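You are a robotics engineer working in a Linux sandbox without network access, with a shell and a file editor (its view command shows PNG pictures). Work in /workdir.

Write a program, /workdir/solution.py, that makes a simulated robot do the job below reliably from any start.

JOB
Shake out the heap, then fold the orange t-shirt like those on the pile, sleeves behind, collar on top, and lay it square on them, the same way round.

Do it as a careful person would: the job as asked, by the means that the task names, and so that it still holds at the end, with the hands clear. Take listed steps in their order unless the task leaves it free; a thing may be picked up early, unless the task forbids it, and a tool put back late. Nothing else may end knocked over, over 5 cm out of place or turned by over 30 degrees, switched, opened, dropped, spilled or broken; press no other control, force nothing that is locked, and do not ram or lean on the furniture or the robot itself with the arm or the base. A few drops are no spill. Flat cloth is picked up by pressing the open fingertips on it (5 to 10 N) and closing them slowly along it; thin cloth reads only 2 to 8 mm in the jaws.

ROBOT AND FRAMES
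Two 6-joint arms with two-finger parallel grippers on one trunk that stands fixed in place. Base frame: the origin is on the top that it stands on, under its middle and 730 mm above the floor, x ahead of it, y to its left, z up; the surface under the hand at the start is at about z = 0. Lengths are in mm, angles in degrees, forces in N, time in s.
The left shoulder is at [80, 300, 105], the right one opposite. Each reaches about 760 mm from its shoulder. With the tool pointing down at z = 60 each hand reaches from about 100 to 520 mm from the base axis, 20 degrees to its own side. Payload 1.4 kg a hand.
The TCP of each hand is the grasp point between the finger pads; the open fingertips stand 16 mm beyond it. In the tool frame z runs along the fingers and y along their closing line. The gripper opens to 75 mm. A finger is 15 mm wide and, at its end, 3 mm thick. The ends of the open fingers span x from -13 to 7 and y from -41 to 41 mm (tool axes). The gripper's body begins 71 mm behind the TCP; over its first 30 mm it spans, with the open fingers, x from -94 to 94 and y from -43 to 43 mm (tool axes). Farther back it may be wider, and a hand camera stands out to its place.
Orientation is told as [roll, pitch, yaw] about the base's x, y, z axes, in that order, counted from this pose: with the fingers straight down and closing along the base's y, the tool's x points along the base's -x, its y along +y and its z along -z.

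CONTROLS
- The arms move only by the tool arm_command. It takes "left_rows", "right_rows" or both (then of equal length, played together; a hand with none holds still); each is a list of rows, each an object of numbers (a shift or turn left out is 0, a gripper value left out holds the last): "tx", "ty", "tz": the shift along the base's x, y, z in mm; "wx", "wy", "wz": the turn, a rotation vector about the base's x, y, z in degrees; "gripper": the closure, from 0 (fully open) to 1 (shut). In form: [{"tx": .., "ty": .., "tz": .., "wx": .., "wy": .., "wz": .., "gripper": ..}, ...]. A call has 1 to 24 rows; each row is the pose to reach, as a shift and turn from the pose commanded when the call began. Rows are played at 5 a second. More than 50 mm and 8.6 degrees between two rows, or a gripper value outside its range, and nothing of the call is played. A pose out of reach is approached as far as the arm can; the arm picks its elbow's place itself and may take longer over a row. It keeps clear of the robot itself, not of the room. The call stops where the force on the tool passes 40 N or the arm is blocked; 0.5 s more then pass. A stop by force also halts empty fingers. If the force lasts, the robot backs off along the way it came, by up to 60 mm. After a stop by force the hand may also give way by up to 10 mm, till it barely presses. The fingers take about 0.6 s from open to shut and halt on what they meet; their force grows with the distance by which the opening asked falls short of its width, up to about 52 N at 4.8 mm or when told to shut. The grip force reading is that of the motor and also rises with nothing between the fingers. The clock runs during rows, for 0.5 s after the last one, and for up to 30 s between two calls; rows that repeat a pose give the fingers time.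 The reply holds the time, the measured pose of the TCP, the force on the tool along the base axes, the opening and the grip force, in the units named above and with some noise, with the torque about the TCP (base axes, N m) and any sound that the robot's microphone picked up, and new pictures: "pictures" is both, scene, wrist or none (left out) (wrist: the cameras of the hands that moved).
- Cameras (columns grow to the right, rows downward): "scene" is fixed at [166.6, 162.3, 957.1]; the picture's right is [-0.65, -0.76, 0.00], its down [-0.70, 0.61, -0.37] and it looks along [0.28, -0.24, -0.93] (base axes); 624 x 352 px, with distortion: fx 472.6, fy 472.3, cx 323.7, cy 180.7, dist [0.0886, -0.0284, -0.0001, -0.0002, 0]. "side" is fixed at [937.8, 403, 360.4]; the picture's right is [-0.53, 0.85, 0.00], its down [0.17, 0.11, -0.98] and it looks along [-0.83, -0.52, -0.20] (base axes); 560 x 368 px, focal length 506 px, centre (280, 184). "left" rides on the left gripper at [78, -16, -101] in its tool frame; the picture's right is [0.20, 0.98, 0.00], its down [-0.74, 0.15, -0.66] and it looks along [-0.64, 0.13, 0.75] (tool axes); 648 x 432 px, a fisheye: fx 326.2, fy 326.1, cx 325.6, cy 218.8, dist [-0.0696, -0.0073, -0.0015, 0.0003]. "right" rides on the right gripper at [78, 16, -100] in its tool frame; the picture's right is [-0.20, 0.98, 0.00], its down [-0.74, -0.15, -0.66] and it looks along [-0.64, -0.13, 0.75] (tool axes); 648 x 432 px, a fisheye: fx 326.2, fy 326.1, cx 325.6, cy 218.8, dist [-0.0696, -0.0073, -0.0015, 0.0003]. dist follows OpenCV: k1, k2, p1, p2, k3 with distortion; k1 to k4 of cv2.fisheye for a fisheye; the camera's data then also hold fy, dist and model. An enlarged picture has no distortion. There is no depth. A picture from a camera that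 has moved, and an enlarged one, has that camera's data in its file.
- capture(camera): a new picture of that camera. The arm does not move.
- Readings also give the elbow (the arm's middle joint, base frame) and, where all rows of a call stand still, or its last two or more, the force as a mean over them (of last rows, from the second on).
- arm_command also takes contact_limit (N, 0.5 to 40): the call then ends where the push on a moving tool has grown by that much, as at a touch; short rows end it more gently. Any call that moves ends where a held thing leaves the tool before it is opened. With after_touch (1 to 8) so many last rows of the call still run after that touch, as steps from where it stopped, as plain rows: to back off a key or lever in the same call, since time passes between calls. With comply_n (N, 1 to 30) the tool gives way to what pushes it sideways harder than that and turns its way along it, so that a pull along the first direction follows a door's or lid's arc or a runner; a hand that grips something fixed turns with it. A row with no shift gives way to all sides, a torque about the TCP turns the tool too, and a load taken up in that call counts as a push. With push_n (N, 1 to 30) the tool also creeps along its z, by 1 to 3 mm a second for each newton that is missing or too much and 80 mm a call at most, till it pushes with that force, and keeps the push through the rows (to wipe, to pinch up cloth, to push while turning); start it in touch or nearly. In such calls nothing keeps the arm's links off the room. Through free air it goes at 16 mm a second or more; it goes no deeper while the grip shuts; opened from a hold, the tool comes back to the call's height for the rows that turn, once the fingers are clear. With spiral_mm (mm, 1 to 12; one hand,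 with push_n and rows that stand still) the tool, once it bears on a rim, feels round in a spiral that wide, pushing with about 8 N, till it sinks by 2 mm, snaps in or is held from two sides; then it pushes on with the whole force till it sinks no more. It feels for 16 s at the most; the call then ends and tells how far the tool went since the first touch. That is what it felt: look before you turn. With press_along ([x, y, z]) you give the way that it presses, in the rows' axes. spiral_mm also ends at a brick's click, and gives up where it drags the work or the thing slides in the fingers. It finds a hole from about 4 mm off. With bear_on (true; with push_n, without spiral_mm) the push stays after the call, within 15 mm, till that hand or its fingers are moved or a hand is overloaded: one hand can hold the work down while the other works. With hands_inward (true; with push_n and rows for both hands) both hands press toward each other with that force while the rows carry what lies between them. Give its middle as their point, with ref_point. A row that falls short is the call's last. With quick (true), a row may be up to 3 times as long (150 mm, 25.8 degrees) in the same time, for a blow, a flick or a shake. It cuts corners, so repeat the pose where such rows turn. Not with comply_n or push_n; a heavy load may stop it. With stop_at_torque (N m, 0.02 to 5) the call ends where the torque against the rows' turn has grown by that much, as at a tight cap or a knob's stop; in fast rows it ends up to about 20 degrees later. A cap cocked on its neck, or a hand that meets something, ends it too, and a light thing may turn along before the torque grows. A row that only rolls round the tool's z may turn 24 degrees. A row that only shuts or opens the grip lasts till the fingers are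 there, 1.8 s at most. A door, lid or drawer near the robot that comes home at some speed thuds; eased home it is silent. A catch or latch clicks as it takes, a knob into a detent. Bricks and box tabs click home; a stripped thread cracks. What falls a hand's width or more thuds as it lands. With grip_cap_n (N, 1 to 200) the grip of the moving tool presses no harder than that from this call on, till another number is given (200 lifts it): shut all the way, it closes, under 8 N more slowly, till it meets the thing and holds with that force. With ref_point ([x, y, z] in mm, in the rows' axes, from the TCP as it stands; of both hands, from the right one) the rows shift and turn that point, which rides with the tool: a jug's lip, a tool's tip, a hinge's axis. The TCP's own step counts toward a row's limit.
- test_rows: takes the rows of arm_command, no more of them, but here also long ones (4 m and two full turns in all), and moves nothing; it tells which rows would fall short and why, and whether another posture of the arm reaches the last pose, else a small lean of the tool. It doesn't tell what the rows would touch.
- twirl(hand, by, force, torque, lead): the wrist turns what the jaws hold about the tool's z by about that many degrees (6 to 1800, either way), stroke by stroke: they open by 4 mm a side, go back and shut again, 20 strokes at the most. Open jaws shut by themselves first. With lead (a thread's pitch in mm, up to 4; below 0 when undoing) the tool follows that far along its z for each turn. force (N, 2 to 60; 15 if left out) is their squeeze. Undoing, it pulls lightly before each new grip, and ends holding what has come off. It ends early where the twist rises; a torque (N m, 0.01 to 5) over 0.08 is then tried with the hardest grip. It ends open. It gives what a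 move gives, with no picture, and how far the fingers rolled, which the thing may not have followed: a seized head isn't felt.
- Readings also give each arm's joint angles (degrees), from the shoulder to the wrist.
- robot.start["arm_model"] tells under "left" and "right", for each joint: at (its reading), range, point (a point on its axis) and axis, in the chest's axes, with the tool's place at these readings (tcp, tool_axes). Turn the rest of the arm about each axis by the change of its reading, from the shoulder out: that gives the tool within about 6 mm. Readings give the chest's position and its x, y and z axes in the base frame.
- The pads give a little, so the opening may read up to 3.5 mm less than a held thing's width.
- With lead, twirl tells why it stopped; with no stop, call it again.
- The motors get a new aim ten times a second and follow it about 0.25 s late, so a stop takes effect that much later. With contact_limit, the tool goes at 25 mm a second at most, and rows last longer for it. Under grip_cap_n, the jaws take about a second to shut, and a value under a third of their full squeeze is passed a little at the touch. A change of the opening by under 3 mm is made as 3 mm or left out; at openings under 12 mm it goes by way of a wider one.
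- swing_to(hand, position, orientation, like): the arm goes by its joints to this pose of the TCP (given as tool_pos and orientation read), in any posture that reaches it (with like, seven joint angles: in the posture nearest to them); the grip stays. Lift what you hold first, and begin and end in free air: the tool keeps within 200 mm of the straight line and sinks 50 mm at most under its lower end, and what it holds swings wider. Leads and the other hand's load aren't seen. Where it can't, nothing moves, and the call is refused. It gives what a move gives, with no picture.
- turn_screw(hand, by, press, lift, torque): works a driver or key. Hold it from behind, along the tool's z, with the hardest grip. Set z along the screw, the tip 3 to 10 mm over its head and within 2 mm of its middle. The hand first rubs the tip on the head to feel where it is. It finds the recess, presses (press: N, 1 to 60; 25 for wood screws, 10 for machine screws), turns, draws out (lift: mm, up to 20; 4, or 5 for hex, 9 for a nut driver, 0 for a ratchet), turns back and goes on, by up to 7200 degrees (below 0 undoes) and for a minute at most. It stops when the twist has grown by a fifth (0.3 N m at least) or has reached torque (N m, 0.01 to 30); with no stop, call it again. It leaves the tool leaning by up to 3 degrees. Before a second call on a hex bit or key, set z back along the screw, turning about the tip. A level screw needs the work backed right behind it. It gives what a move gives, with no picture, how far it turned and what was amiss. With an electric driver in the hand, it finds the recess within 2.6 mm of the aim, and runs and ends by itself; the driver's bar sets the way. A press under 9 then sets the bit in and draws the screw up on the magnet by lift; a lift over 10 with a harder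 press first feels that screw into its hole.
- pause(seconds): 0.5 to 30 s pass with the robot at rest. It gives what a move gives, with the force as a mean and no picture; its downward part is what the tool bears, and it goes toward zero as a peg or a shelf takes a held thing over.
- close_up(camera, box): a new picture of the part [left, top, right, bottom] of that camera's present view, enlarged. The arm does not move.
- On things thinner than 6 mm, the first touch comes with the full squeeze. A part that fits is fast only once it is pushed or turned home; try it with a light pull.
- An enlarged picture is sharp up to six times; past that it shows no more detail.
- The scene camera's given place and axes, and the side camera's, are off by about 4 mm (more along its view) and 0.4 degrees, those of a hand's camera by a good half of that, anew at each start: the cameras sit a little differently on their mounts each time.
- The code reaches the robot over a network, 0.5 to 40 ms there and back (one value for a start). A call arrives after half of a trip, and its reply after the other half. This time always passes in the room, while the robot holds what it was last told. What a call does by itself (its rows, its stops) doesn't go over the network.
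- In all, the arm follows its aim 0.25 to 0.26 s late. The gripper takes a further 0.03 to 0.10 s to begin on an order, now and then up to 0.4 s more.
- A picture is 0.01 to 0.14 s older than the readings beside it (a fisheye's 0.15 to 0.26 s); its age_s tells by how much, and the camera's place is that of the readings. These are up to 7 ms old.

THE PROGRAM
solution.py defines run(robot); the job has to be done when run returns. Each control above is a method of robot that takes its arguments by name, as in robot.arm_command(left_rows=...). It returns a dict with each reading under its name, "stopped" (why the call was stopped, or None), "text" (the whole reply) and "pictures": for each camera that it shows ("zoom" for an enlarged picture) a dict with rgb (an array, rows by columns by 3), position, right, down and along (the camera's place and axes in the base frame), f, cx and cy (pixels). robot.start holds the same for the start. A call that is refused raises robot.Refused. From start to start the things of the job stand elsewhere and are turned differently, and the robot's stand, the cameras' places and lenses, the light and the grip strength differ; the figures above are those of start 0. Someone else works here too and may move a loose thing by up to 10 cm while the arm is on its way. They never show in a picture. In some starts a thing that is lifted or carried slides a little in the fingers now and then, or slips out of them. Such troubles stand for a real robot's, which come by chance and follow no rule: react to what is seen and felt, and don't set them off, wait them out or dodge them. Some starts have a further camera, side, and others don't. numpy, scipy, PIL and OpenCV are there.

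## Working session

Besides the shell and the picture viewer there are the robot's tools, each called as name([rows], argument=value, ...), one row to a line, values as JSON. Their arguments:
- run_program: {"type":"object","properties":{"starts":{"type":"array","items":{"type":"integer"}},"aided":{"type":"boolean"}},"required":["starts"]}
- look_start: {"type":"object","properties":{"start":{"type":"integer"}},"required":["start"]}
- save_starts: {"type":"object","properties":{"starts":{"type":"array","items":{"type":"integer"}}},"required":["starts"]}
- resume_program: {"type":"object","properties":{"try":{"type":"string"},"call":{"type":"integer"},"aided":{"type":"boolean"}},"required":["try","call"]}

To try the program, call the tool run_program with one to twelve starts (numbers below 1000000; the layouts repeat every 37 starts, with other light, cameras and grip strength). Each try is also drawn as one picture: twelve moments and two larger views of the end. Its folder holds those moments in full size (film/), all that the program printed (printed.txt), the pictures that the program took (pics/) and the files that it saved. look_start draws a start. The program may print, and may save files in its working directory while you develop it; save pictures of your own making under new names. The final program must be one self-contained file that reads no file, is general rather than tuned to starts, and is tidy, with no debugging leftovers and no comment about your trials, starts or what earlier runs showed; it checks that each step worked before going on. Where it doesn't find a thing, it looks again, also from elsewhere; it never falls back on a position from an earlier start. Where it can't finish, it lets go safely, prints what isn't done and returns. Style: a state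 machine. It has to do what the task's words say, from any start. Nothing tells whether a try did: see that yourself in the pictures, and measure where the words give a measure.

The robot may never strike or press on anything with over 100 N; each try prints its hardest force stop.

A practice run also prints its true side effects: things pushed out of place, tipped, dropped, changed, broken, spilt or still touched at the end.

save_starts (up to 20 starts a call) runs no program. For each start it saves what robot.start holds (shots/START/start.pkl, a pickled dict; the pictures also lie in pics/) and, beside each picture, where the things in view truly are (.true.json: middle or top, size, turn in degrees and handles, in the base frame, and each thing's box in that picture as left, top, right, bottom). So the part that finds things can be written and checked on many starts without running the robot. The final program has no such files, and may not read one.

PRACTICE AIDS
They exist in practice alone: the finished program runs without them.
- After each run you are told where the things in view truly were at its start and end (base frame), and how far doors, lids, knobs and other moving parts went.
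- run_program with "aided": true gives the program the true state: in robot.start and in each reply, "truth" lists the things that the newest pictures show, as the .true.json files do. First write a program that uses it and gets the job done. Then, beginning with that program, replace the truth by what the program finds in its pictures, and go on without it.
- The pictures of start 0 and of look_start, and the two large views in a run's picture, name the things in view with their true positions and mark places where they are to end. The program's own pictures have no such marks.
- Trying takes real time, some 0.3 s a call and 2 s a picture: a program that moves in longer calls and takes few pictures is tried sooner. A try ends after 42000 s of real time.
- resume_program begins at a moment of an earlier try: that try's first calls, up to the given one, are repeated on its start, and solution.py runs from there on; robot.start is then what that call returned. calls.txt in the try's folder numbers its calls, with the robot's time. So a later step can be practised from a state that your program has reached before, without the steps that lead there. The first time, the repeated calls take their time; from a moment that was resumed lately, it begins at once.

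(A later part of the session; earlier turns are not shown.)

```bash
cd /workdir/dev; cat src/j_job.py; cat hook.py; cat build.py; ls exp 2>/dev/null || ls
```

```text
# ---------------------------------------------------------------- the job

HEM_SPAN = 275.0


class State(Enum):
    SURVEY = "the things have not been found"
    SHAKE_OUT = "the shirt is not shaken out flat"
    FOLD_SIDES = "the shirt's sides are not folded in"
    FOLD_HEM = "the shirt is not folded in half"
    STACK = "the shirt is not on the pile"
    FERRY = "the shirt is not on the pile, though folded and face up"
    SQUARE_UP = "the shirt does not lie neatly on the pile"
    DONE = "nothing is left to do"


# How often each state may be gone through.
PATIENCE = {State.SURVEY: 9, State.SHAKE_OUT: 50, State.FOLD_SIDES: 50, State.FOLD_HEM: 14, State.STACK: 12,
            State.FERRY: 12, State.SQUARE_UP: 45}


class Hold(Enum):
    """What the shirt was held by when it was last laid down."""
    NONE, TIPS, HEM, HEM_TO_SWAP = range(4)


class Job:
    """The state machine. Each state looks at what the last one left, acts at most once and names the next state."""

    def __init__(self, robot):
        self.rig, self.table = Rig(robot), Table()
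        self.eyes, self.hands = Eyes(self.rig), Hands(self.rig, self.table)
        self.visits = dict.fromkeys(State, 0)
        self.around = None          # points round the place where the shirt should be
        self.sight = None           # the last look, if nothing has been touched since
        self.pile = self.body = self.packet_frame = None
        self.hold, self.lane, self.held_ends = Hold.NONE, None, None
        self.hem_holds = self.tucks = self.tugs = 0     # in a row
        self.flat_lays = self.rounds = 0                # in all

    # The states

    def survey(self):
        views = []
        for hand in HANDS:
            views += self.eyes.survey(hand, jitter=2.0 * (self.visits[State.SURVEY] - 1))
            if calibrate(self.rig, hand, views) < 8:
                raise Setback("a camera does not find the robot's feet")
        self.eyes.learn_colours(views)
        mosaic = self.table.chart(self.eyes, views)
        shirt, pile = (self.table.grid.outline((mosaic.share(colour) > 0.6) & (self.table.inland > 0))
                       for colour in (is_orange, is_blue))
        if shirt is None or pile is None:
            raise Setback("the shirt or the pile is not in sight")
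        self.around, self.pile = shirt, find_pile(self.eyes, pile)
        return State.SHAKE_OUT

    def shake_out(self):
        sight = self.look()
        if self.table.has_changed(sight) and self.visits[State.SURVEY] < 4:
            return State.SURVEY
        if self.hold is Hold.HEM_TO_SWAP and self.spread_by_hem(self.held_corners(sight)[::-1]):
            return State.SHAKE_OUT
        if hem := self.find_hem(sight):
            self.body, self.tucks = trace_body(sight, hem), 0
            if self.ready_to_fold():
                return State.FOLD_SIDES
            if self.turn_face_down(sight, hem) if self.hem_holds < 2 else self.spread_by_sleeves():
                return State.SHAKE_OUT
        if not self.spread_by_tips(sight, self.tip_pairs(sight)):
            self.fetch(sight)
        return State.SHAKE_OUT

    def fold_sides(self):
        self.body = trace_body(self.look(5.0), self.body.frame)
        if not self.body.is_stretched() or self.tucks > 8:
            return State.SHAKE_OUT
        tip = next_tuck(self.body)
        if tip is None:
            return State.FOLD_HEM
        plan = plan_tuck(self.hands, self.body, tip)
        self.hold, self.hem_holds = Hold.NONE, 0
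        if not plan:
            return State.SHAKE_OUT
        self.tucks += 1
        self.make(plan, GENTLE)
        return State.FOLD_SIDES

    def fold_hem(self):
        self.body = trace_body(self.look(5.0), self.body.frame)
        plan = self.body.is_strip() and plan_double(self.hands, self.body)
        if not plan:
            return State.SHAKE_OUT
        self.make(plan, CARRYING)
        self.around = self.body.frame.place([0.72 * self.body.length, 0.0] + CORNERS * FOLDED_HALF)
        return State.STACK

    def stack(self):
        packet = trace_packet(self.look(10.0), self.body.frame)
        if not packet.is_sound() or packet.sight.shows_print():
            return State.SHAKE_OUT
        self.look_at_pile()
        if plan := plan_turn_over(self.hands, packet, self.pile, PILE_TOP):
            return self.lay_on_pile(plan)
        if found := plan_stopover(self.hands, packet, self.pile):
            plan, self.packet_frame = found
            self.make(plan, CARRYING)
            self.around = self.packet_frame.ahead(FOLDED_HALF[0]).place(CORNERS * FOLDED_HALF)
            return State.FERRY
        return State.SHAKE_OUT

    def ferry(self):
        packet = trace_packet(self.look(10.0), self.packet_frame)
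        if not packet.is_sound() or not packet.sight.shows_print():
            return State.SHAKE_OUT
        self.look_at_pile()
        plan = plan_ferry(self.hands, packet, self.pile)
        return self.lay_on_pile(plan) if plan else State.SHAKE_OUT

    def square_up(self):
        stacked = inspect_pile(self.eyes, self.pile)
        self.around = stacked.sight.outline
        if moved := follow_pile(stacked.sight.mosaic, self.pile):
            self.pile = moved
        if moved or not stacked.is_folded():
            return State.SHAKE_OUT
        if plan := stacked.flaw() > 0.6 + 0.04 * self.tugs and self.tugs < 7 and plan_tug(self.hands, stacked):
            self.tugs += 1
            self.make(plan, CREEP)
            return State.SQUARE_UP
        return State.DONE if stacked.flaw() < min(0.76 + 0.06 * self.rounds, 1.0) else State.SHAKE_OUT

    # Their parts

    def look_at_pile(self):
        before, self.pile = self.pile, find_pile(self.eyes, self.pile.place(CORNERS * FOLDED_HALF))
        if norm(self.pile.origin - before.origin) > 30.0:
            self.survey()

    def lay_on_pile(self, plan):
        self.around = np.vstack([self.around, self.pile.place(CORNERS * FOLDED_HALF)])
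        self.make(plan, CARRYING)
        self.rounds, self.tugs = self.rounds + 1, 0
        return State.SQUARE_UP

    def look(self, z=3.0):
        self.sight = self.sight or look_at_shirt(self.eyes, self.around, z)
        self.around = self.sight.outline
        return self.sight

    def make(self, plan, pace):
        self.sight = None
        self.hands.make(plan, pace)

    def find_hem(self, sight):
        """The hem's frame or None. It is expected where it was held or hung lowest; elsewhere it has to fit better."""
        searches = [(None, 6.0)]
        if self.hold in (Hold.HEM, Hold.TIPS):
            held = Frame(self.held_ends.mean(0), self.lane.bearing)
            searches.insert(0, (held if self.hold is Hold.HEM else held.ahead(300.0).turned(180.0), 10.5))
        for near, tolerance in searches:
            hem, misfit = sight.find(HEM_END, near)
            if misfit < tolerance:
                return hem
        return None

    def ready_to_fold(self):
        body = self.body
        trunk = body.frame.place(Grid([[20.0, -125.0], [body.length - 50.0, 125.0]], 0.0, 10.0).points)
        cuffs = [body.outermost(side, ARMPIT, np.inf) for side in (1, -1)]
        flat = body.is_stretched() and body.sight.grid.sample(body.sight.depth, trunk).min() > -8.0
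        if not flat or body.sight.shows_print():
            return False
        self.flat_lays += 1
        if min(abs(cuff[1]) for cuff in cuffs) < HALF_WIDTH + 24.0 / self.flat_lays:
            return False
        clear = self.table.grid.sample(self.table.room, trunk).min() > 0.0
        if clear and plan_double(self.hands, body) and all(plan_tuck(self.hands, body, cuff) for cuff in cuffs):
            return True
        if self.hold is Hold.HEM:
            self.table.awkward_lanes.append(self.lane)
        return False

    def pinch_place(self, sight, tip, radius=36.0):
        """A place for a pinch near a point of the outline, with the height of what bears it; NaN if that is unsure."""
        point = sight.within(tip, radius)
        on_pile = np.clip(self.pile.local(point), 22.0 - FOLDED_HALF, FOLDED_HALF - 22.0)
        if norm(self.pile.place(on_pile) - point) < 30.0:
            return at_height(self.pile.place(on_pile), PILE_TOP)
        distances = norm(sight.points - point) + 1000.0 * (self.table.grid.sample(self.table.room, sight.points) < 12.0)
        return at_height(sight.points[distances.argmin()], 0.0 if distances.min() < 45.0 else np.nan)

    def held_corners(self, sight):
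        outward = unit(self.held_ends - self.held_ends.mean(0)) - 0.6 * heading(self.lane.bearing)
        return np.array([self.pinch_place(sight, sight.tip_near(*pair), 32.0) for pair in zip(self.held_ends, outward)])

    def tip_pairs(self, sight):
        """What hung lowest with each point held before, and then the pairs of tips that lie farthest apart."""
        pairs = sorted(itertools.combinations(sight.tips(), 2), key=lambda pair: -norm(pair[0] - pair[1]))
        if self.hold is not Hold.TIPS:
            return pairs
        lowest = sight.outline[(sight.outline @ heading(self.lane.bearing)).argmax()]
        return [(lowest, sight.tip_near(end, end - sight.points.mean(0))) for end in self.held_ends] + pairs

    def lay(self, hold, plan, lane, newer_first=HANDS):
        self.sight, self.lane = None, lane
        self.hands.pinch(plan)
        self.hold = Hold.NONE
        self.around = [lane.place(hand, 460.0, out, 0.0)[:2] for hand in HANDS for out in (0.0, 390.0)]
        if hold is Hold.HEM_TO_SWAP:
            self.hands.carry(plan, 60.0)
        else:
            spread(self.hands, plan, lane, HEM_SPAN if hold is Hold.HEM else 520.0, hold is Hold.HEM)
        self.hold, self.held_ends = hold, np.array([self.hands.tip(hand)[:2] for hand in newer_first])

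    def turn_face_down(self, sight, hem):
        """Hold the hem so that the shirt comes to lie face down, or else prepare that hold."""
        corners = np.array([self.pinch_place(sight, sight.nearest(hem.place([-5.0, side * 160.0])), 32.0)
                            for side in ((-1, 1) if sight.shows_print() else (1, -1))])
        if self.spread_by_hem(corners):
            return True
        if not sight.shows_print() and self.body.length < LENGTH - 70.0:
            return self.spread_by_hem(corners[::-1])
        if found := plan_swap(self.hands, corners[::-1]):
            self.hem_holds = 0
            self.lay(Hold.HEM_TO_SWAP, *found)
        return bool(found)

    def spread_by_hem(self, corners):
        if found := self.hands.misses < 3 and plan_spread(self.hands, corners, HEM_SPAN, FLAT_SHAPE):
            self.lay(Hold.HEM, *found)
            self.hem_holds += 1
        return bool(found)

    def spread_by_sleeves(self):
        cuffs = self.body.frame.place([self.body.outermost(side, ARMPIT + 50.0, np.inf) for side in (1, -1)])
        return self.spread_by_tips(self.body.sight, [cuffs])

    def spread_by_tips(self, sight, pairs):
        for pair in pairs[self.hands.misses // 2:][:10]:
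            points = np.array([self.pinch_place(sight, tip) for tip in pair])
            order = min((1, -1), key=lambda o: abs(facing_of(points[::o])))
            apart = norm(points[0] - points[1])
            if found := apart > 110.0 and plan_spread(self.hands, points[::order], max(380.0, apart), LOOSE_SHAPE):
                self.hem_holds = 0
                self.lay(Hold.TIPS, *found, HANDS[::order])
                return True
        return False

    def fetch(self, sight):
        lane = next(find_lanes(self.table, 380.0, LOOSE_SHAPE))
        for tip in self.rig.random.permutation(sight.outline)[:20]:
            point = self.pinch_place(sight, tip, 50.0)
            hand = min(HANDS, key=lambda h: abs(norm(point[:2] - NOMINAL[h].foot[:2]) - 300.0))
            if plan := plan_fetch(self.hands, hand, point, lane):
                self.hold = Hold.NONE
                self.around = np.vstack([self.around, plan[hand].stroke.way[-7:, :2]])
                self.make(plan, 70.0)
                return
        raise Setback("the shirt is out of reach")

    def run(self):
        steps = {State.SURVEY: self.survey, State.SHAKE_OUT: self.shake_out, State.FOLD_SIDES: self.fold_sides,
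                 State.FOLD_HEM: self.fold_hem, State.STACK: self.stack, State.FERRY: self.ferry,
                 State.SQUARE_UP: self.square_up}
        state = State.SURVEY
        while state is not State.DONE and self.visits[state] < PATIENCE[state]:
            self.visits[state] += 1
            try:
                state = steps[state]()
                self.hands.misses = 0
            except Setback as setback:
                print(f"Looking again, because {setback}.")
                self.sight = None
                with suppress(Setback):
                    self.hands.set_down()
                self.hands.misses += 1
        with suppress(Setback):
            self.rig.travel(dict.fromkeys(HANDS, PARK))
            self.rig.flush()
        if state is not State.DONE:
            print(f"Not done: {state.value}.")


def run(robot):
    Job(robot).run()

# ======== DEV HOOKS
import builtins, pickle, time, traceback, os
LOG = open('log.txt', 'w')
np.set_printoptions(precision=1, suppress=True, linewidth=220, legacy='1.25')
def log(*a): builtins.print(*a, file=LOG, flush=True)
def R0(x): return np.round(np.asarray(x, float)).astype(int).tolist()
class Spy:
    def __init__(s, robot):
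        s.r = robot; s.start = robot.start; s.Refused = robot.Refused; s.n = 0; s.t = robot.start['time_s']; s.t0 = time.time(); s.truth = {}; s.note(robot.start)
    def note(s, r):
        for t in r.get('truth', []) or []: s.truth[t['name']] = t
    def __getattr__(s, name):
        def call(**kw):
            if time.time() - s.t0 > CAP + 400: raise Halt('hard cap')
            r = getattr(s.r, name)(**kw); s.n += 1; s.note(r)
            if name == 'arm_command':
                odd = [l for l in r['text'].split('\n') if not l.startswith(('left_', 'right_', 'chest', 'time_s')) and 'joints allow' not in l and 'stops so far' not in l]
                log('  #%d t=%.1f (+%.1f, %d rows, real %.0f)' % (s.n, r['time_s'], r['time_s'] - s.t, len(kw.get('left_rows') or kw.get('right_rows')), time.time() - s.t0),
                    *['%s %s F%s w%.1f' % (h[0], R0(r[h + '_tool_pos']), R0(r[h + '_contact_force']), r[h + '_width']) for h in HANDS], ('STOPPED %s' % r['stopped']) if r['stopped'] else '', ('ODD %s' % odd) if odd else '')
            s.t = r.get('time_s', s.t)
            return r
        return call
def pack(views): return [(v.hand, cv2.imencode('.jpg', v.rgb[..., ::-1], [1, 97, cv2.IMWRITE_JPEG_SAMPLING_FACTOR, cv2.IMWRITE_JPEG_SAMPLING_FACTOR_444])[1], v.joints) for v in views]
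def top(im): return np.ascontiguousarray(np.swapaxes(im, 0, 1)[::-1, ::-1, ::-1]).clip(0, 255).astype('u1')
def errors_of(rig): return {h: a.errors for h, a in rig.arms.items()}
NLOOK = [0]
def save_sight(robot, eyes, sight, tag='', marks=(), lines=()):
    n = NLOOK[0]; NLOOK[0] += 1; t = robot.truth.get('orange t-shirt')
    log('LOOK', n, tag, 'call', robot.n, 'area %.0f' % sight.area, t and {k: R0(t[k]) if k != 'lies_open' else t[k] for k in ('own_corners', 'neck', 'top_z', 'lies_open') if k in t})
    pickle.dump(dict(views=pack(sight.mosaic.views), outline=sight.outline, truth=dict(robot.truth), errors=errors_of(eyes.rig), colour=eyes.table_colour, tag=tag, call=robot.n), open('look%02d.pkl' % n, 'wb'))
    im = (np.exp(sight.mosaic.tint) * [140, 168, 146] * sight.mosaic.seen[..., None]).clip(0, 255).astype('u1')
    for l in lines: cv2.polylines(im, [(sight.grid.cells(l) * 8).astype('i4')], False, (255, 255, 255), 1, 16, 3)
    for i, m in enumerate(marks): cv2.circle(im, tuple(sight.grid.cells(m).astype(int).tolist()), 4, ((0, 0, 255), (0, 255, 0), (0, 0, 0))[min(i, 2)], -1)
    c = sight.grid.cells((sight.outline.min(0) + sight.outline.max(0)) / 2); im = top(cv2.getRectSubPix(im, (300, 300), tuple(np.round(c) + .5)))
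    cv2.putText(im, tag, (3, 294), 0, 0.42, (0, 0, 0), 1, 16); cv2.imwrite('v%02d.jpg' % n, im, [1, 93])
def resumed(robot):
    import zlib, base64
    S = pickle.loads(zlib.decompress(base64.b85decode(STATE)))
    robot.start = dict(robot.start, pictures=S['pictures']); robot.truth = {**S['truth'], **robot.truth}
    rig = Rig(robot); rig.cameras = {h: Camera(dict(S['pose'], pictures=S['pictures']), h) for h in HANDS}; rig.arms = {h: Arm(h, np.array(e)) for h, e in S['errors'].items()}; eyes = Eyes(rig); eyes.table_colour = {h: np.array(c) for h, c in S['colour'].items()}
    rig.opening = {h: 0.0 if rig.width(h) < 15 else rig.width(h) for h in HANDS}
    table = Table(); table.__dict__.update({k: np.frombuffer(v, 'i2').reshape(table.grid.shape).astype(bool if k == 'bare' else float) for k, v in S['table'].items()})
    return rig, eyes, table, Hands(rig, table)
NSNAP = [0]
def snap(robot, cams=('scene', 'side')):
    for c in cams:
        try: cv2.imwrite('p%02d_%s.jpg' % (NSNAP[0], c), robot.capture(camera=c)['pictures'][c]['rgb'][..., ::-1])
        except Exception: pass
    NSNAP[0] += 1
def att(r, i):
    k = np.nanargmin(np.abs(r.choices[i] - r.postures[i]).sum(1)); return (int(wrap(TWIST[k] - 90, 180)), int(LEAN[k]), int(ROLL[k]))
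def brief(plan): return plan and [(h[0], att(r, 2), att(r, -4), round(float(r.cost), 1)) for h, r in plan.items()]
class Halt(Exception): pass
CAP = 600; SPY = [None]
def flush_look(): pass
def run(robot):
    SPY[0] = robot = Spy(robot)
    try: main(robot)
    except Halt as e: log('HALT', e)
    except Exception: log(traceback.format_exc())
    flush_look()
"""build.py EXPERIMENT [RUN whose survey is embedded]"""
import sys,glob,pickle,zlib,base64,numpy as np
src=''.join(open(f).read() for f in sorted(glob.glob('/workdir/dev/src/*.py')))
if len(sys.argv)>1: src+=open('/workdir/dev/hook.py').read()+''.join(open(f'/workdir/dev/{e}.py').read() for e in sys.argv[1].split(','))
if len(sys.argv)>2:
    S=pickle.load(open(f'/workdir/runs/{sys.argv[2]}/survey.pkl','rb')); L=lambda v:np.asarray(v).tolist()
    D=dict(pictures={h:{k:L(v) for k,v in S['start']['pictures'][h].items() if k!='rgb'} for h in('left','right')},truth=S['truth'],pose={k:L(v) for k,v in S['start'].items() if k.endswith(('tool_pos','orientation'))},errors={h:L(e) for h,e in S['errors'].items()},colour={h:L(e) for h,e in S['colour'].items()},
        table={k:np.clip(v,-200,200).astype('i2').tobytes() for k,v in S['table'].items()})
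    src+='STATE = %r\n'%base64.b85encode(zlib.compress(pickle.dumps(D,4),9))
open('/workdir/solution.py','w').write(src.rstrip('\n')+'\n')
ba.py
ba16.pkl
ba2.py
ba28.pkl
ba31.pkl
ba8.pkl
balls.pkl
build.py
cal12.pkl
cal20.pkl
cal25.pkl
cal3.pkl
cal31.pkl
cal33.pkl
cal4.pkl
cal6.pkl
cam.py
cf0.py
cf1.py
cf2.py
cf3.py
col.py
coll.pkl
coll2.pkl
e1.py
e2.py
e3.py
e4.py
e5.py
e6.py
ed.py
f1.py
f2.py
f3.py
f4.py
f5.py
fake.py
fl.py
g1.py
g2.py
g3.py
g4.py
g5.py
g6.py
gl.py
h1.py
h2.py
h3.py
hook.py
hv.py
kin0.py
last.sh
ld.py
lib0.py
look.py
look2.py
m.png
m0.png
m1.png
m12.png
m24.png
m36.png
mk.py
mont.py
mont2.py
pool.pkl
pool.py
pool2.pkl
rows.py
sh.sh
src
src_v1
src_v2
src_v3
src_v4
src_v5
sum.py
surv.py
survey.txt
t.py
t1.py
t10.py
t11.py
t12.py
t13.py
t14.py
t15.py
t16.py
t17.py
t18.py
t19.py
t2.py
t20.py
t21.py
t3.py
t4.py
t5.py
t6.py
t7.py
t8.py
t9.py
tcal.py
tfake.py
trace.py
tres.py
x0.py
x1.py
```

```bash
cd /workdir/dev; cat trace.py x1.py gl.py ld.py ed.py sum.py rows.py; cat t19.py; cat g6.py; ls ../runs | tail -70 | tr '\n' ' '
```

```text
# ======== tracing of the real job
TAG = ['']; PEND = []
def flush_look(marks=(), lines=(), tag=''):
    if PEND:
        eyes, s, call, extra = PEND.pop(); n, SPY[0].n = SPY[0].n, call
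        save_sight(SPY[0], eyes, s, '%d #%d %s %s' % (NLOOK[0], call, TAG[0], tag), marks, list(lines) + extra); SPY[0].n = n
def wrapped(owner, name):
    def deco(f):
        old = owner[name] if isinstance(owner, dict) else getattr(owner, name)
        def new(*a, **k): return f(old, *a, **k)
        owner.__setitem__(name, new) if isinstance(owner, dict) else setattr(owner, name, new)
    return deco
@wrapped(globals(), 'look_at_shirt')
def _(old, eyes, around, z=3.0, colour=is_orange):
    flush_look(); s = old(eyes, around, z, colour)
    if colour is is_orange: PEND.append((eyes, s, SPY[0].n, []))
    return s
@wrapped(globals(), 'find_pile')
def _(old, *a):
    f = old(*a); p = SPY[0].truth.get('folded blue t-shirt')
    log('PILE', R0(f.origin), round(f.bearing, 1), p and ('truth at', R0(f.local(p['centre'])), round(wrap(p['yaw'] - 90 - f.bearing), 1))); return f
@wrapped(globals(), 'trace_body')
def _(old, *a):
    b = old(*a); log('BODY', R0(b.frame.origin), round(b.frame.bearing), 'len %.0f k %.1f' % (b.length, b.collar_misfit), R0(b.edges(1)[::2]), R0(b.edges(-1)[::2]))
    if PEND: PEND[0][3].extend(b.frame.place([[0, k], [b.length, k]]) for k in (HALF_STRIP, -HALF_STRIP))
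    return b
@wrapped(Hands, 'pinch')
def _(old, self, plan, *a):
    flush_look([o.stroke.way[0] for o in plan.values()]); log('PINCH', brief(plan)); return old(self, plan, *a)
@wrapped(Table, 'chart')
def _(old, self, eyes, views):
    m = old(self, eyes, views); robot = SPY[0]
    pickle.dump(dict(start=dict(robot.start), views=pack(views), truth=dict(robot.truth), errors=errors_of(eyes.rig), colour=eyes.table_colour, table={k: v for k, v in self.__dict__.items() if isinstance(v, np.ndarray)}), open('survey.pkl', 'wb'))
    return m
@wrapped(Mosaic, '__init__')
def _(old, self, eyes, views, *a): self.views = list(views); old(self, eyes, views, *a)
@wrapped(globals(), 'trace_packet')
def _(old, *a):
    p = old(*a); log('PACKET', R0(p.frame.origin), round(p.frame.bearing, 1), R0([p.length, p.width]), 'fill %.2f' % (p.sight.area / p.length / p.width)); return p
@wrapped(globals(), 'inspect_pile')
def _(old, eyes, pile):
    flush_look(); k = old(eyes, pile); PEND.append((eyes, k.sight, SPY[0].n, [pile.place((CORNERS * FOLDED_HALF)[[0, 1, 2, 3, 0]])])); T = SPY[0].truth.get('orange t-shirt')
    log('OVERHANG far,left,near,right', R0(k.overhang), 'b', R0(k.bulges), 'skew %.0f fill %.2f collar %.0f %.1f flaw %.2f' % (k.skew, k.fill, k.collar_aside, k.collar_misfit, k.flaw()), k.is_folded(), T and T['top_z']); log('LACKS', R0(k.lacks()), T and (R0(np.c_[pile.local(np.array(T['own_corners'])), np.array(T['own_corners'])[:, 2]]), R0(pile.local(T['neck'])))); return k
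def traced(name):
    @wrapped(Job, name)
    def _(old, self, *a):
        if not a:
            if time.time() - SPY[0].t0 > CAP: raise Halt('time')
        TAG[0] = name; t0 = time.process_time()
        try: r = old(self, *a)
        except Setback as e: log('SETBACK', name, e); raise
        if not a and r.name.lower() != name: log('STATE', name, '->', r.name, 'call', SPY[0].n, 't %.0f real %.0f cpu %.1f' % (SPY[0].t, time.time() - SPY[0].t0, time.process_time() - t0))
        return r
for _n in 'survey shake_out fold_sides fold_hem stack ferry square_up turn_face_down spread_by_hem spread_by_tips fetch'.split(): traced(_n)
def main(robot): Job(robot).run()
CAP = 7600
@wrapped(Job, 'square_up')
def _(old, self):
    r = old(self)
    if r is not State.SQUARE_UP: snap(SPY[0])
    if r is State.SHAKE_OUT and time.time() - SPY[0].t0 > 6500: raise Halt('checked')
    return r
def job_of(robot, pile, body=None, around=None):
    rig, eyes, table, hands = resumed(robot); j = Job.__new__(Job); r0 = robot.start
    j.__init__(robot); j.rig, j.eyes, j.table, j.hands = rig, eyes, table, hands
    j.pile = Frame(np.array(pile[:2], float), pile[2])
    if body:
        f = Frame(np.array(body[:2], float), body[2]); j.around = f.place([[0, 100], [0, -100], [420, 100], [420, -100]]); j.body = trace_body(j.look(5.), f); j.tucks = 1
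    return j
def end_at(s, f, v, way):
    L = f.local(s.outline); sel = abs(L[:, 1] - v) < 4; return s.outline[sel][(way * L[sel, 0]).argmax()]
def carry_snap(robot, hands, plan, cuts, pace):
    hands.pinch(plan)
    for a, b in zip([3] + cuts, cuts + [-3]):
        hands.advance(plan, slice(a, b), pace); hands.check_hold(plan); snap(robot, ('side',))
    log('WIDTHS', [hands.rig.width(h) for h in plan]); hands.let_go(plan)
def final(robot, j):
    inspect_pile(j.eyes, j.pile); snap(robot)
import glob,pickle,sys,time,json
sys.path.insert(0,'/workdir/dev')
exec(compile(''.join(open(f).read() for f in sorted(glob.glob('/workdir/dev/src/*.py'))),'src','exec'))
from fake import Fake
from mk import mont
np.set_printoptions(precision=1,suppress=True,linewidth=200)
def R0(x): return np.round(np.asarray(x, float)).astype(int).tolist()
def unpack(vs): return [View(h,cv2.imdecode(b,1)[...,::-1].copy(),j) for h,b,j in vs]
def rig_of(start):
    f=Fake(globals()); f.start=start; return Rig(f)
def top(im): return np.ascontiguousarray(np.swapaxes(im,0,1)[::-1,::-1,::-1]).clip(0,255).astype('u1')
def rect(t): return np.array(t['centre'][:2])+np.array([[1,1],[1,-1],[-1,-1],[-1,1]])*t['size'][:2]/2@turn(2,t['yaw'])[:2,:2].T
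def truth0(s):
    T={}
    for f in glob.glob(f'/workdir/shots/{s%37}/pics/*.true.json'):
        for t in json.load(open(f))['things']: T[t['name']]=t
    return T
def show(tint): return top(np.exp(tint)*[140,168,146])
_S={}
def load(run,n,z=3.0):
    """the Sight of a saved look, and the saved data"""
    import os
    D=pickle.load(open(f'/workdir/runs/{run}/look{n:02d}.pkl','rb'))
    if run not in _S:
        f=f'/workdir/runs/{run}/survey.pkl'
        S=pickle.load(open(f if os.path.exists(f) else glob.glob('/workdir/runs/*_start'+run.split('start')[1].split('_')[0]+'/survey.pkl')[-1],'rb')); _S[run]=rig_of(S['start'])
    rig=_S[run]; rig.arms={h:Arm(h,e) for h,e in D['errors'].items()}
    eyes=Eyes.__new__(Eyes); eyes.rig=rig; eyes.table_colour=D['colour']; D['eyes']=eyes
    m=Mosaic(eyes,unpack(D['views']),Grid(D['outline'],150.,2.),z); return Sight(m,m.mask(is_orange)),D
def hands_of(run):
    S=pickle.load(open(f'/workdir/runs/{run}/survey.pkl','rb'))
    rig=rig_of(S['start']); rig.arms={h:Arm(h,e) for h,e in S['errors'].items()}; tb=Table(); eyes=Eyes.__new__(Eyes); eyes.rig=rig; eyes.table_colour=S['colour']; tb.chart(eyes,unpack(S['views'])); return Hands(rig,tb)
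def att(r, i):
    k = np.nanargmin(np.abs(r.choices[i] - r.postures[i]).sum(1)); return (int(wrap(TWIST[k] - 90, 180)), int(LEAN[k]), int(ROLL[k]))
def brief(plan): return plan and [(h[0], att(r, 2), att(r, -4), round(float(r.cost), 1)) for h, r in plan.items()]
def fake_sight(poly):
    class M: pass
    m=M(); m.grid=Grid(poly,150.,2.); m.seen=np.ones(m.grid.shape,bool); return Sight(m,m.grid.fill(poly))
def fake_body(f,half=150.):
    H=np.array([[0,150],[245,150],[225,195],[320,235],[375,150],[415,55],[402,0]],float); H[:,1]=np.minimum(H[:,1],half) if half<150 else H[:,1]
    return Body(fake_sight(f.place(np.vstack([H,H[::-1]*[1,-1]]))),f,402.,1.)
def fake_packet(f):
    g=Frame(f.place([190,0]),f.bearing); return Packet(fake_sight(g.place([[0,95],[0,-95],[222,-90],[222,90]])),g,222.,190.)
def edit(p,*pairs):
    p='/workdir/dev/'+p; s=open(p).read()
    for a,b in pairs:
        assert a in s,(p,a); s=s.replace(a,b)
    open(p,'w').write(s)
def cut(p,a,b,new):
    p='/workdir/dev/'+p; s=open(p).read(); i=s.index(a); j=s.index(b,i) if b else len(s); open(p,'w').write(s[:i]+new+s[j:])
"""sum.py RUNNUMBER: one line of steps for each start"""
import sys,glob,re
for f in sorted(glob.glob(f'/workdir/runs/{sys.argv[1]}_*/log.txt'),key=lambda f:int(re.search(r'start(\d+)',f)[1])):
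    o=[]; t=''
    for l in open(f):
        if l.startswith('LOOK'):
            m=re.match(r'LOOK (\d+) \d+ #\d+ (\w*)',l); o.append(m[1]+{'spread_by_tips':'t','spread_by_hem':'H','fold_sides':'s','fold_hem':'D','stack':'P','square_up':'C','ferry':'Y','fetch':'F'}.get(m[2],m[2][:4]))
        elif l.startswith('SETBACK'): o.append('!'+re.sub(r'a move ended early: |stopped in |; the comm.*|a hand is ','',' '.join(l.split()[2:]))[:60]+'!')
        elif l.startswith(('PACKET','OVERHANG','HALT','NOTE')): o.append('<'+l.strip().replace('far,left,near,right','')+'>')
        elif 'Error' in l: o.append(l.strip())
        elif l.startswith('  #'): m=re.search(r't=(\d+).*real (\d+)',l); t=f't{m[1]} r{m[2]}'
    print(re.search(r'start(\d+)',f)[1]+':',*o,t)
"""rows.py RUNNUMBER COLS WIDTH STARTS...: the looks of each start in rows"""
import sys,glob,numpy as np; sys.path.insert(0,'/workdir/dev'); from mk import mont
c=int(sys.argv[2]); F=[]
for s in sys.argv[4:]:
    s,*r=s.split(':'); f=sorted(glob.glob(f'runs/{sys.argv[1]}_start{s}/v*.jpg'))[slice(*[int(x) if x else None for x in r or ['']])]; F+=f+[np.zeros((600,600,3),'u1')]*(-len(f)%c)
mont(F,c,int(sys.argv[3]))
__name__='x'; exec(open('/workdir/dev/t6.py').read())
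H=hands_of('031_start41'); rig=H.rig; eyes=Eyes(rig); far=eyes.postures[eyes.postures[:,0]>90]; bad=0; t0=time.time()
for q in far:
    for a,b in ((PARK,q),(q,eyes.postures[rig.random.integers(1000)])):
        rig.aim={'left':a,'right':PARK}; rig.queue=[]
        try: rig.travel({'left':b})
        except Setback: bad+=1
print(len(far),bad,time.time()-t0)
# taking the shirt off the pile again
for s in (4,25,30,32,6,17,0,18):
    r=survey_of(s); H=hands_of(r); pile=pile_of(r); j=Job.__new__(Job); j.hands=H; j.table=H.table; j.pile=pile; j.rig=H.rig; j.hold=Hold.NONE; j.around=np.zeros((1,2))
    sight=fake_sight(pile.place(FOLDED.points[:60])); j.lay=lambda *a:print(s,'tips',brief(a[1])); j.make=lambda p,*a:print(s,'fetch',brief(p),R0([o.stroke.way[::3] for o in p.values()]))
    try: j.spread_by_tips(sight,j.tip_pairs(sight)) or j.fetch(sight)
    except Setback as e: print(s,e)
def zoom(robot):
    cv2.imwrite('p%02d_z.jpg' % NSNAP[0], robot.close_up(camera='side', box=[370, 245, 560, 368])['pictures']['zoom']['rgb'][..., ::-1]); NSNAP[0] += 1
def lone(robot, j, p, inset):
    H = j.hands; pt = p.frame.place([inset, 0]); L = p.length - inset + 8
    raised, laid = carrying_ends(pt, p.frame.bearing, L, Frame(j.pile.place([112 - inset - 0.39 * L, 0]), j.pile.bearing)); laid[-1, 2] = PILE_TOP + 8
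    way = np.vstack([raised, np.linspace(raised[-1], laid[0], 4)[1:-1], laid])
    plan = H.plan({'left': Stroke(way, np.interp(np.arange(16), [5, 8], [p.frame.bearing - 90, j.pile.bearing + 90]), 5., opening=75.)})
    H.misses = 1; H.pinch(plan); H.misses = 0
    for a, b in ((3, 12), (12, -3)):
        H.advance(plan, slice(a, b), 36.); H.check_hold(plan); snap(robot, ('side',))
    spread_open(H, plan, -4, 8.); H.advance(plan, slice(-3, None), GENTLE)
def main(robot):
    j = job_of(robot, (431, 249, 1.2)); p = flip_on_table(robot, j); lone(robot, j, p, 45.)
    for n in range(5):
        k = inspect_pile(j.eyes, j.pile); zoom(robot)
        if n == 4 or not tug(robot, j, k): break
020_start31 021_start31 022_start31 023_start0 023_start1 023_start2 023_start31 024_start31 025_start31 026_start0 026_start10 026_start12 026_start16 026_start18 026_start2 026_start22 026_start28 026_start35 026_start7 026_start8 026_start9 027_start31 028_start31 029_start31 030_start11 030_start13 030_start15 030_start17 030_start19 030_start21 030_start23 030_start24 030_start26 030_start27 030_start29 030_start30 031_start32 031_start34 031_start36 031_start41 031_start43 031_start62 032_start0 032_start11 032_start13 032_start15 032_start18 032_start22 032_start25 032_start32 032_start35 032_start4 032_start6 032_start7 033_start0 034_start0 035_start0 035_start1 036_start0 036_start1 036_start10 036_start11 036_start12 036_start13 036_start2 036_start3 036_start5 036_start7 036_start8 036_start9 
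```

```bash
cd /workdir/dev; cat t6.py t21.py t14.py tfake.py fake.py; python3 sum.py 032 | head -150
```

```text
exec(open('/workdir/dev/ld.py').read())
def survey_of(s): return sorted(glob.glob(f'/workdir/runs/0[1-9]*_start{s}/survey.pkl'))[-1].split('/')[-2]
def pile_of(run): b=pickle.load(open(f'/workdir/runs/{run}/survey.pkl','rb'))['truth']['folded blue t-shirt']; return Frame(np.array(b['centre'][:2]),wrap(b['yaw']-88.7))
def one(s):
    r=survey_of(s); H=hands_of(r); pile=pile_of(r); t0=time.time()
    l=next(find_lanes(H.table,275.,FLAT_SHAPE)); f=Frame(l.end-18*heading(l.bearing),l.bearing); B=fake_body(f); c=lambda p:p and int(cost_of(p)); P=fake_packet(f)
    st=c(plan_turn_over(H,P,pile,PILE_TOP)); t1=time.time(); so=None if st else plan_stopover(H,P,pile); t1=time.time()-t1
    tugs=[]
    for d in ([20,0],[0,20],[-20,0],[0,-20]):
        k=Stacked(fake_sight(pile.place(FOLDED.points[:60]-d)),pile); p=plan_tug(H,k); tugs.append(p and ''.join(h[0] for h in p))
    print(s,R0(l.end),int(l.bearing),int(l.run),[c(plan_tuck(H,B,B.outermost(s,*k))) for s in(1,-1) for k in((42,50),(225,999))],c(plan_double(H,B)),st,so and (R0(so[1].origin),int(so[1].bearing),brief(plan_ferry(H,replace(P,frame=so[1]),pile)),int(t1)),tugs,'inland',int(H.table.grid.sample(H.table.inland,B.sight.outline).min()),'clear',int(H.table.grid.sample(H.table.clearance,B.sight.outline).min()),flush=True)
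if __name__=='__main__':
    import multiprocessing as mp
    with mp.Pool(2) as p: p.map(one,[int(a) for a in sys.argv[1:]] or range(37),1)
import re,glob,sys,numpy as np
for f in sorted(glob.glob(f'runs/{sys.argv[1]}_*/log.txt')):
    last=None; o=[]
    for l in open(f):
        m=re.match(r'  #.* l (\[.*?\]) F.*? w([\d.]+) r (\[.*?\]) F.*? w([\d.]+)',l)
        if m:
            a,b=np.array(eval(m[1])),np.array(eval(m[3]))
            if .9<float(m[2])<15 and .9<float(m[4])<15: last=(a,b)
        if l.startswith('PINCH'): last=None
        if l.startswith('BODY') and last:
            m=re.match(r'BODY (\[.*?\]) (-?\d+) len (\d+) k ([\d.]+)',l); a,b=last; d=a-b; br=np.arctan2(d[1],d[0])-np.pi/2; mid=(a+b)[:2]/2; e=np.array(eval(m[1]))-mid
            if abs(np.degrees(br)-int(m[2]))<25: o.append(f'({mid[0]:.0f},{mid[1]:.0f}) {np.degrees(br):.0f} sp{np.hypot(*d[:2]):.0f}: du {e@[np.cos(br),np.sin(br)]:.0f} dv {e@[-np.sin(br),np.cos(br)]:.0f} db {int(m[2])-np.degrees(br):.0f} L{m[3]} k{m[4]}')
            last=None
    print(f.split('/')[1],*o,sep='\n   ')
exec(open('/workdir/dev/ld.py').read())
def stacked(run,n):
    s,D=load(run,n); eyes=D['eyes']; vs=unpack(D['views']); it=iter(vs); eyes.look_down=lambda *a:next(it)
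    b=D['truth']['folded blue t-shirt']; pile=Frame(np.array(b['centre'][:2]),wrap(b['yaw']-88.7)); return inspect_pile(eyes,pile),D,pile
if __name__=='__main__':
  for f in sorted(glob.glob('runs/0[2-9]*/look*.pkl')):
    D=pickle.load(open(f,'rb')); t=D['truth'].get('orange t-shirt')
    if len(D['views'])!=4 or not t or t['centre'][2]<50: continue
    k,D,p=stacked(f.split('/')[1],int(f[-6:-4]))
    print(f[5:-4],R0(k.overhang),'bulge',R0(k.bulges),'skew %.0f fill %.2f col %.0f %.1f'%(k.skew,k.fill,k.collar_aside,k.collar_misfit),k.pile_moved,k.is_folded(),'%.2f'%k.flaw(),R0(k.lacks()))
import sys,os; sys.path.insert(0,'/workdir/dev'); from fake import *
os.chdir('/tmp/w'); exec(compile(open('/workdir/solution.py').read(),'/workdir/solution.py','exec'))
def rect(t): return np.array(t['centre'][:2])+np.array([[1,1],[1,-1],[-1,-1],[-1,1]])*t['size'][:2]/2@turn(2,t['yaw'])[:2,:2].T
s=int(sys.argv[1]); f=Painter(globals(),s,[]); T={t['name']:t for t in f.start['truth']}; o=T['orange t-shirt']; shirt=np.array(o['corners'])[:,:2]
if len(sys.argv)>2:
    H=np.array([[0,150],[245,145],[225,195],[320,235],[375,150],[400,55],[390,0]],float); shirt=np.vstack([H,H[::-1]*[1,-1]])+[190,-200]
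    o.update(own_corners=[[130,-100,0],[130,-400,0],[450,-15,0],[450,-485,0]],neck=[520,-250,0],lies_open=1)
f.polys=[([[-150,420],[650,420],[650,-800],[-150,-800]],(140,168,146)),(rect(T['linen board']),(120,95,70)),(rect(T['small wash basket']),(170,150,100)),(shirt,(170,90,55))]
for k in PATIENCE: PATIENCE[k]=3
run(f); print("".join(l[:200] for l in open("log.txt") if not l.startswith(("  #","LOOK"))))
"""kinematic stand-in for the robot (no cloth), to catch errors before a real run"""
import pickle, numpy as np
from scipy.spatial.transform import Rotation
class Fake:
    class Refused(Exception): pass
    def __init__(s, S, start=0):
        s.S=S; s.start=pickle.load(open(f'/workdir/shots/{start}/start.pkl','rb')); s.r=dict(s.start); s.cmd={h:S['read_pose'](s.start,h) for h in S['HANDS']}
        import json,glob
        s.start['truth']=json.load(open(glob.glob(f'/workdir/shots/{start}/pics/*scene.true.json')[0]))['things']
        for f in glob.glob(f'/workdir/runs/010_start{start}/survey.pkl'): s.start['truth']=list(pickle.load(open(f,'rb'))['truth'].values())
    def arm_command(s, quick=False, pictures=None, **kw):
        S=s.S; r=dict(s.r); r['stopped']=None; r['text']=''
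        for h in S['HANDS']:
            rows=kw.get(h+'_rows')
            if not rows: continue
            p0,a0=s.cmd[h]; pl,al=p0,a0
            for w in rows:
                p=p0+[w['tx'],w['ty'],w['tz']]; a=Rotation.from_rotvec([w['wx'],w['wy'],w['wz']],degrees=True).as_matrix()@a0
                assert np.linalg.norm(p-pl)<150 and np.degrees(Rotation.from_matrix(a@al.T).magnitude())<25.8 and 0<=w['gripper']<=1
                q=S['NOMINAL'][h].joints(p,a); assert not np.isnan(q).any(),(h,p); pl,al=p,a
            s.cmd[h]=p,a; r[h+'_tool_pos']=p.tolist(); r[h+'_orientation']=Rotation.from_matrix(a@S['FINGERS_DOWN']).as_euler('xyz',degrees=True).tolist()
            r[h+'_joint angles']=np.insert(q,2,0).tolist(); r[h+'_width']=max(5,75*(1-w['gripper'])); n=len(rows)
        r['time_s']=s.r['time_s']+0.5+0.2*n; s.r=r; return r
    def capture(s,camera): return s.r
    def test_rows(s,**kw): return {'text':''}
import cv2
class Painter(Fake):
    """renders a flat picture of the table for the hand cameras"""
    def __init__(s,S,start,polys):
        super().__init__(S,start); s.g=S['Grid']([[-700,-1000],[1000,1000]],0,2.); s.polys=polys; s.cams={h:S['Camera'](s.start,h) for h in S['HANDS']}
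        s.rays={h:c.rays(np.moveaxis(np.indices((432,648))[::-1],0,-1).astype(float)) for h,c in s.cams.items()}
    def capture(s,camera):
        S=s.S; im=np.zeros(s.g.shape+(3,),'u1'); im[:]=(180,160,120)
        for p,c in s.polys+[([[24,y-100],[96,y-100],[96,y+100],[24,y+100]],(50,50,55)) for y in(300,-300)]: im[s.g.fill(np.array(p,float))]=c
        o,a=s.cams[camera].place(S['Arm'](camera,getattr(s,'errors',{}).get(camera,np.zeros(15))),S['read_joints'](s.r,camera)); w=s.rays[camera]@a.T; P=o+w*(o[2]/np.maximum(-w[...,2:],1e-3))
        rgb=cv2.remap(im,s.g.cells(P).astype('f4'),None,1)
        b=[t for t in s.start['truth'] if 'blue' in t['name']][0]; F=S['Frame'](np.array(b['centre'][:2]),b['yaw']-90)
        rgb[s.g.sample(s.g.fill(F.place(S['FOLDED'].points[:60])),o+w*((o[2]-39)/np.maximum(-w[...,2:],1e-3)))]=(60,90,140)
        return dict(s.r,pictures={camera:dict(rgb=rgb)})
0: 0t 1H 2H 3H 4H 5H 6t 7H 8H 9s 10s 11s 12s 13D <PACKET [356, -247] 28.3 [222, 193] fill 0.92> 14P !out of reach! <PACKET [358, -250] 29.0 [223, 197] fill 0.92> 15P <OVERHANG  [19, 26, 6, -3] b [3, 1, 9, 3] skew 1 fill 0.85 collar 7 3.6 flaw 1.04 True 94.0> 16C <OVERHANG  [19, 19, 5, 8] b [4, 1, 11, 3] skew 2 fill 0.86 collar -17 2.7 flaw 1.09 True 92.0> 17C <OVERHANG  [13, 18, 10, 5] b [1, 2, 6, 3] skew 0 fill 0.87 collar -11 3.5 flaw 0.94 True 93.0> 18shak 19t 20t 21t 22t 23H 24H 25H 26s 27s 28s 29s 30D <PACKET [301, -218] 17.2 [247, 203] fill 0.82> 31P <OVERHANG  [17, 10, 20, 16] b [3, 20, 8, 3] skew 7 fill 0.78 collar -30 5.0 flaw 1.49 True 98.0> 32C <OVERHANG  [15, 11, 19, 14] b [4, 13, 10, 3] skew 5 fill 0.83 collar 11 3.8 flaw 1.35 True 97.0> 33C <OVERHANG  [16, 10, 18, 14] b [5, 8, 9, 8] skew 1 fill 0.83 collar 26 3.3 flaw 1.37 True 100.0> 34C <OVERHANG  [16, 9, 20, 14] b [7, 7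, 10, 8] skew 0 fill 0.82 collar 20 3.0 flaw 1.45 True 98.0> <HALT checked> 35C t1061 r7252
4: 0t 1t 2t 3t 4t 5t 6t 7surv 8H 9H 10H 11H 12t 13t 14t 15t 16t 17t 18t 19H 20H 21H 22H 23H <HALT time> t1149 r7700
6: 0t 1H 2H 3H 4s 5s 6s 7s 8D <PACKET [399, -195] 22.6 [204, 195] fill 0.88> 9P <PACKET [551, -126] 207.4 [216, 193] fill 0.89> 10Y <OVERHANG  [16, 3, -18, 21] b [11, 5, 11, 18] skew 2 fill 0.58 collar -40 4.4 flaw 2.09 True 105.0> 11C <OVERHANG  [17, -13, -45, 18] b [3, 11, 7, 13] skew 7 fill 0.70 collar -0 4.3 flaw 1.79 False 106.0> 12shak 13F 14t 15t 16t 17H 18H 19H 20s 21s 22s 23s 24D !empty! 25D <PACKET [377, -209] 28.4 [205, 187] fill 0.92> 26P <PACKET [519, -140] 199.6 [226, 188] fill 0.91> 27Y <OVERHANG  [9, -2, 14, 12] b [6, 25, 5, 5] skew 5 fill 0.68 collar -23 2.1 flaw 1.60 True 105.0> 28C <OVERHANG  [14, 8, 16, -2] b [2, 18, 3, 12] skew 3 fill 0.68 collar -19 5.3 flaw 1.59 True 101.0> 29C <OVERHANG  [14, 8, 14, 11] b [3, 22, 3, 4] skew 7 fill 0.70 collar -21 4.7 flaw 1.52 True 102.0> 30C <OVERHANG  [4, 10, 13, 10] b [5, 24, 5, 2] skew -1 fill 0.75 collar -23 3.1 flaw 1.33 True 99.0> 31C <OVERHANG  [19, 14, 13, 6] b [4, 17, 4, 6] skew 6 fill 0.72 collar -22 3.7 flaw 1.40 True 98.0> 32C <OVERHANG  [8, 14, 14, 5] b [5, 18, 4, 4] skew -1 fill 0.75 collar -21 3.9 flaw 1.25 True 97.0> 33C <HALT time> t1025 r7660
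7: 0t 1t 2t 3t 4H 5s 6s 7s 8s 9D <PACKET [322, -272] 2.6 [197, 207] fill 0.86> 10t 11t 12t 13t 14H 15s 16s 17s 18s 19s 20s 21t 22t 23H 24s 25s 26s 27s 28s 29s 30t 31t 32H 33s 34s 35s 36s <HALT time> t1105 r7625
11: 0t !out of reach! !out of reach! 1t 2t 3t 4H 5s 6s 7s 8s 9D <PACKET [341, -241] 6.7 [216, 186] fill 0.92> 10P <OVERHANG  [21, 4, 5, 23] b [3, 6, 13, 2] skew 7 fill 0.81 collar -30 1.9 flaw 1.21 True 95.0> 11C <OVERHANG  [9, 8, 19, 17] b [1, 10, 14, 1] skew 5 fill 0.82 collar -32 3.2 flaw 1.28 True 93.0> 12C <OVERHANG  [9, 8, 21, 13] b [2, 4, 9, 2] skew 5 fill 0.85 collar -6 3.5 flaw 1.18 True 98.0> 13C <OVERHANG  [13, 12, 12, 13] b [0, 3, 10, 2] skew 3 fill 0.87 collar -5 2.7 flaw 1.02 True 96.0> 14shak 15t 16t 17t 18t 19H 20H !out of reach! !out of reach! 21H 22t 23H 24s !empty! 25s 26s 27s 28s 29D !out of reach! 30D !out of reach! 31D !out of reach! 32t 33t !row 17 (left hand): the force on the tool passed its limit a! !row 17 (left hand): the force on the tool passed its limit a! 34t 35s 36s 37s 38s 39s 40D <PACKET [338, -163] 23.3 [213, 196] fill 0.92> 41P <HALT time> t1222 r7692
13: 0t 1H 2s !empty! 3s 4s 5s 6s 7D <PACKET [395, -176] 32.3 [189, 196] fill 0.80> 8t 9t 10t 11t 12H 13H 14H 15s 16s 17s 18s 19D <PACKET [369, -173] 27.4 [175, 189] fill 0.89> 20t 21t 22t 23H 24H 25s 26s 27s 28s 29D <PACKET [336, -199] 24.3 [201, 194] fill 0.85> 30P <OVERHANG  [32, 8, -30, 24] b [10, 4, 8, 8] skew 8 fill 0.76 collar -34 1.9 flaw 1.37 True 103.0> 31C <OVERHANG  [16, 11, 18, 18] b [25, 3, 11, 3] skew 7 fill 0.79 collar -33 4.5 flaw 1.41 True 97.0> 32C <OVERHANG  [20, 10, 3, 15] b [14, 2, 9, 1] skew 4 fill 0.83 collar -29 5.5 flaw 1.16 True 92.0> 33C <OVERHANG  [14, 11, 17, 14] b [25, 3, 9, 1] skew 5 fill 0.82 collar -25 4.6 flaw 1.37 True 94.0> 34C <OVERHANG  [20, 11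, -1, 14] b [13, 2, 8, 2] skew 2 fill 0.83 collar -9 6.2 flaw 1.00 True 94.0> 35C <OVERHANG  [13, 10, 18, 15] b [19, 2, 10, 1] skew 4 fill 0.83 collar -20 4.3 flaw 1.25 True 94.0> 36C <HALT time> t1081 r7678
15: 0t 1H 2H 3t 4H 5s 6s 7s 8s 9D !empty! !row 11 (left hand): the force on the tool passed its limit a! 10t !empty! !empty! 11t !out of reach! !out of reach! 12t 13t 14t 15t 16H 17H !row 9 (right hand): the force on the tool passed its limit a! !row 9 (right hand): the force on the tool passed its limit a! 18t 19t 20t 21t 22H 23s 24t 25t 26H 27H 28H 29H 30H 31s 32s <HALT time> t1066 r7665
18: 0t 1t 2H 3H 4H 5H 6t 7t 8H 9H 10H 11H 12s 13s 14s 15s 16D <PACKET [350, -190] 20.4 [196, 190] fill 0.91> 17t 18t 19t 20H 21H !out of reach! !out of reach! 22H 23t 24t 25t 26H 27t 28t 29H 30H <HALT time> t1015 r7635
22: 0t !out of reach! !out of reach! 1t 2t 3t 4H 5H 6s 7s 8s 9s 10s 11t 12t 13H 14s 15s 16s 17s 18s 19D <PACKET [350, -310] 8.6 [211, 193] fill 0.88> 20P <OVERHANG  [2, 37, -7, -2] b [2, 5, 6, 8] skew -2 fill 0.82 collar -4 5.5 flaw 1.47 True 111.0> 21C <OVERHANG  [19, 28, -11, 16] b [4, 8, 8, 2] skew 2 fill 0.81 collar -24 2.2 flaw 1.74 True 99.0> 22C <OVERHANG  [12, 26, 8, 11] b [4, 5, 8, 4] skew 2 fill 0.83 collar -18 2.3 flaw 1.45 True 100.0> 23shak 24t !out of reach! !out of reach! 25t 26t 27t 28t 29H 30H 31H !out of reach! !out of reach! 32H 33H !out of reach! !out of reach! !out of reach! 34H <HALT time> t1076 r7635
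25: 0t 1t 2H 3H 4H 5t 6t 7H 8H 9H 10s 11s 12s 13s 14D <PACKET [316, 147] -20.8 [217, 197] fill 0.85> 15P <PACKET [448, 101] 155.5 [237, 191] fill 0.86> 16Y <OVERHANG  [13, 19, 25, -23] b [1, 51, 2, 3] skew 14 fill 0.67 collar -36 6.8 flaw 2.84 True 108.0> 17C !out of reach! !out of reach! !out of reach! !out of reach! <OVERHANG  [40, 50, -22, -15] b [10, 18, 9, 14] skew 0 fill 0.66 collar 21 3.2 flaw 2.00 True 109.0> 18C <OVERHANG  [38, 51, -17, 8] b [10, 17, 10, 3] skew -2 fill 0.71 collar -29 2.4 flaw 2.37 False 107.0> 19shak 20F 21t 22t 23t 24H 25H 26H 27H !out of reach! !out of reach! 28H !out of reach! !out of reach! 29H !out of reach! !out of reach! 30t 31t <HALT time> t1066 r7719
32: 0t 1t 2t 3H 4H 5s 6s 7s 8s 9D <PACKET [274, 93] 26.6 [218, 198] fill 0.91> 10P <PACKET [419, 172] 209.6 [237, 242] fill 0.85> 11t 12t 13t 14t 15H 16H 17t 18H 19H 20t 21t 22H 23H 24H 25s 26s 27s 28s 29D <HALT time> t1003 r7646
35: 0t 1t 2H 3s !empty! 4s 5s 6s 7s 8t 9t 10t 11H 12H !out of reach! 13H 14s 15s 16s 17s 18D <PACKET [338, -220] 14.8 [202, 188] fill 0.93> 19P <OVERHANG  [-8, -2, 18, -6] b [2, 4, 6, 2] skew 1 fill 0.91 collar -13 3.3 flaw 0.73 True 97.0> 20C <OVERHANG  [14, 7, -6, -2] b [2, 8, 8, 2] skew -1 fill 0.87 collar -14 1.9 flaw 0.64 True 94.0> 21C <OVERHANG  [7, 6, 11, 0] b [2, 6, 9, 1] skew 1 fill 0.86 collar -12 2.6 flaw 0.72 True 92.0> 22C <OVERHANG  [9, 18, 3, -3] b [1, 12, 8, 2] skew -2 fill 0.83 collar -6 2.3 flaw 0.85 True 89.0> 23C <OVERHANG  [9, 4, 3, 5] b [2, 2, 11, 1] skew 0 fill 0.88 collar -23 2.6 flaw 0.90 True 94.0> 24C <OVERHANG  [4, 4, 9, 9] b [2, 1, 9, 3] skew 2 fill 0.88 collar -22 2.9 flaw 0.88 True 93.0> 25C <OVERHANG  [4, 7, 11, 4] b [2, 2, 7, 2] skew 0 fill 0.90 collar -6 2.3 flaw 0.62 True 93.0> 26C t777 r5511
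```

```bash
cd /workdir; python3 dev/rows.py 032 10 190 35:0:30 11:0:20 ; ls runs/032_start35 | tr '\n' ' '; cat runs/032_start35/printed.txt | tail -40
```

```text
calls.txt film film.png log.txt look00.pkl look01.pkl look02.pkl look03.pkl look04.pkl look05.pkl look06.pkl look07.pkl look08.pkl look09.pkl look10.pkl look11.pkl look12.pkl look13.pkl look14.pkl look15.pkl look16.pkl look17.pkl look18.pkl look19.pkl look20.pkl look21.pkl look22.pkl look23.pkl look24.pkl look25.pkl look26.pkl p00_scene.jpg p00_side.jpg pics printed.txt solution.py survey.pkl v00.jpg v01.jpg v02.jpg v03.jpg v04.jpg v05.jpg v06.jpg v07.jpg v08.jpg v09.jpg v10.jpg v11.jpg v12.jpg v13.jpg v14.jpg v15.jpg v16.jpg v17.jpg v18.jpg v19.jpg v20.jpg v21.jpg v22.jpg v23.jpg v24.jpg v25.jpg v26.jpg Looking again, because a hand is empty.
Looking again, because a move ended early: out of reach.
```

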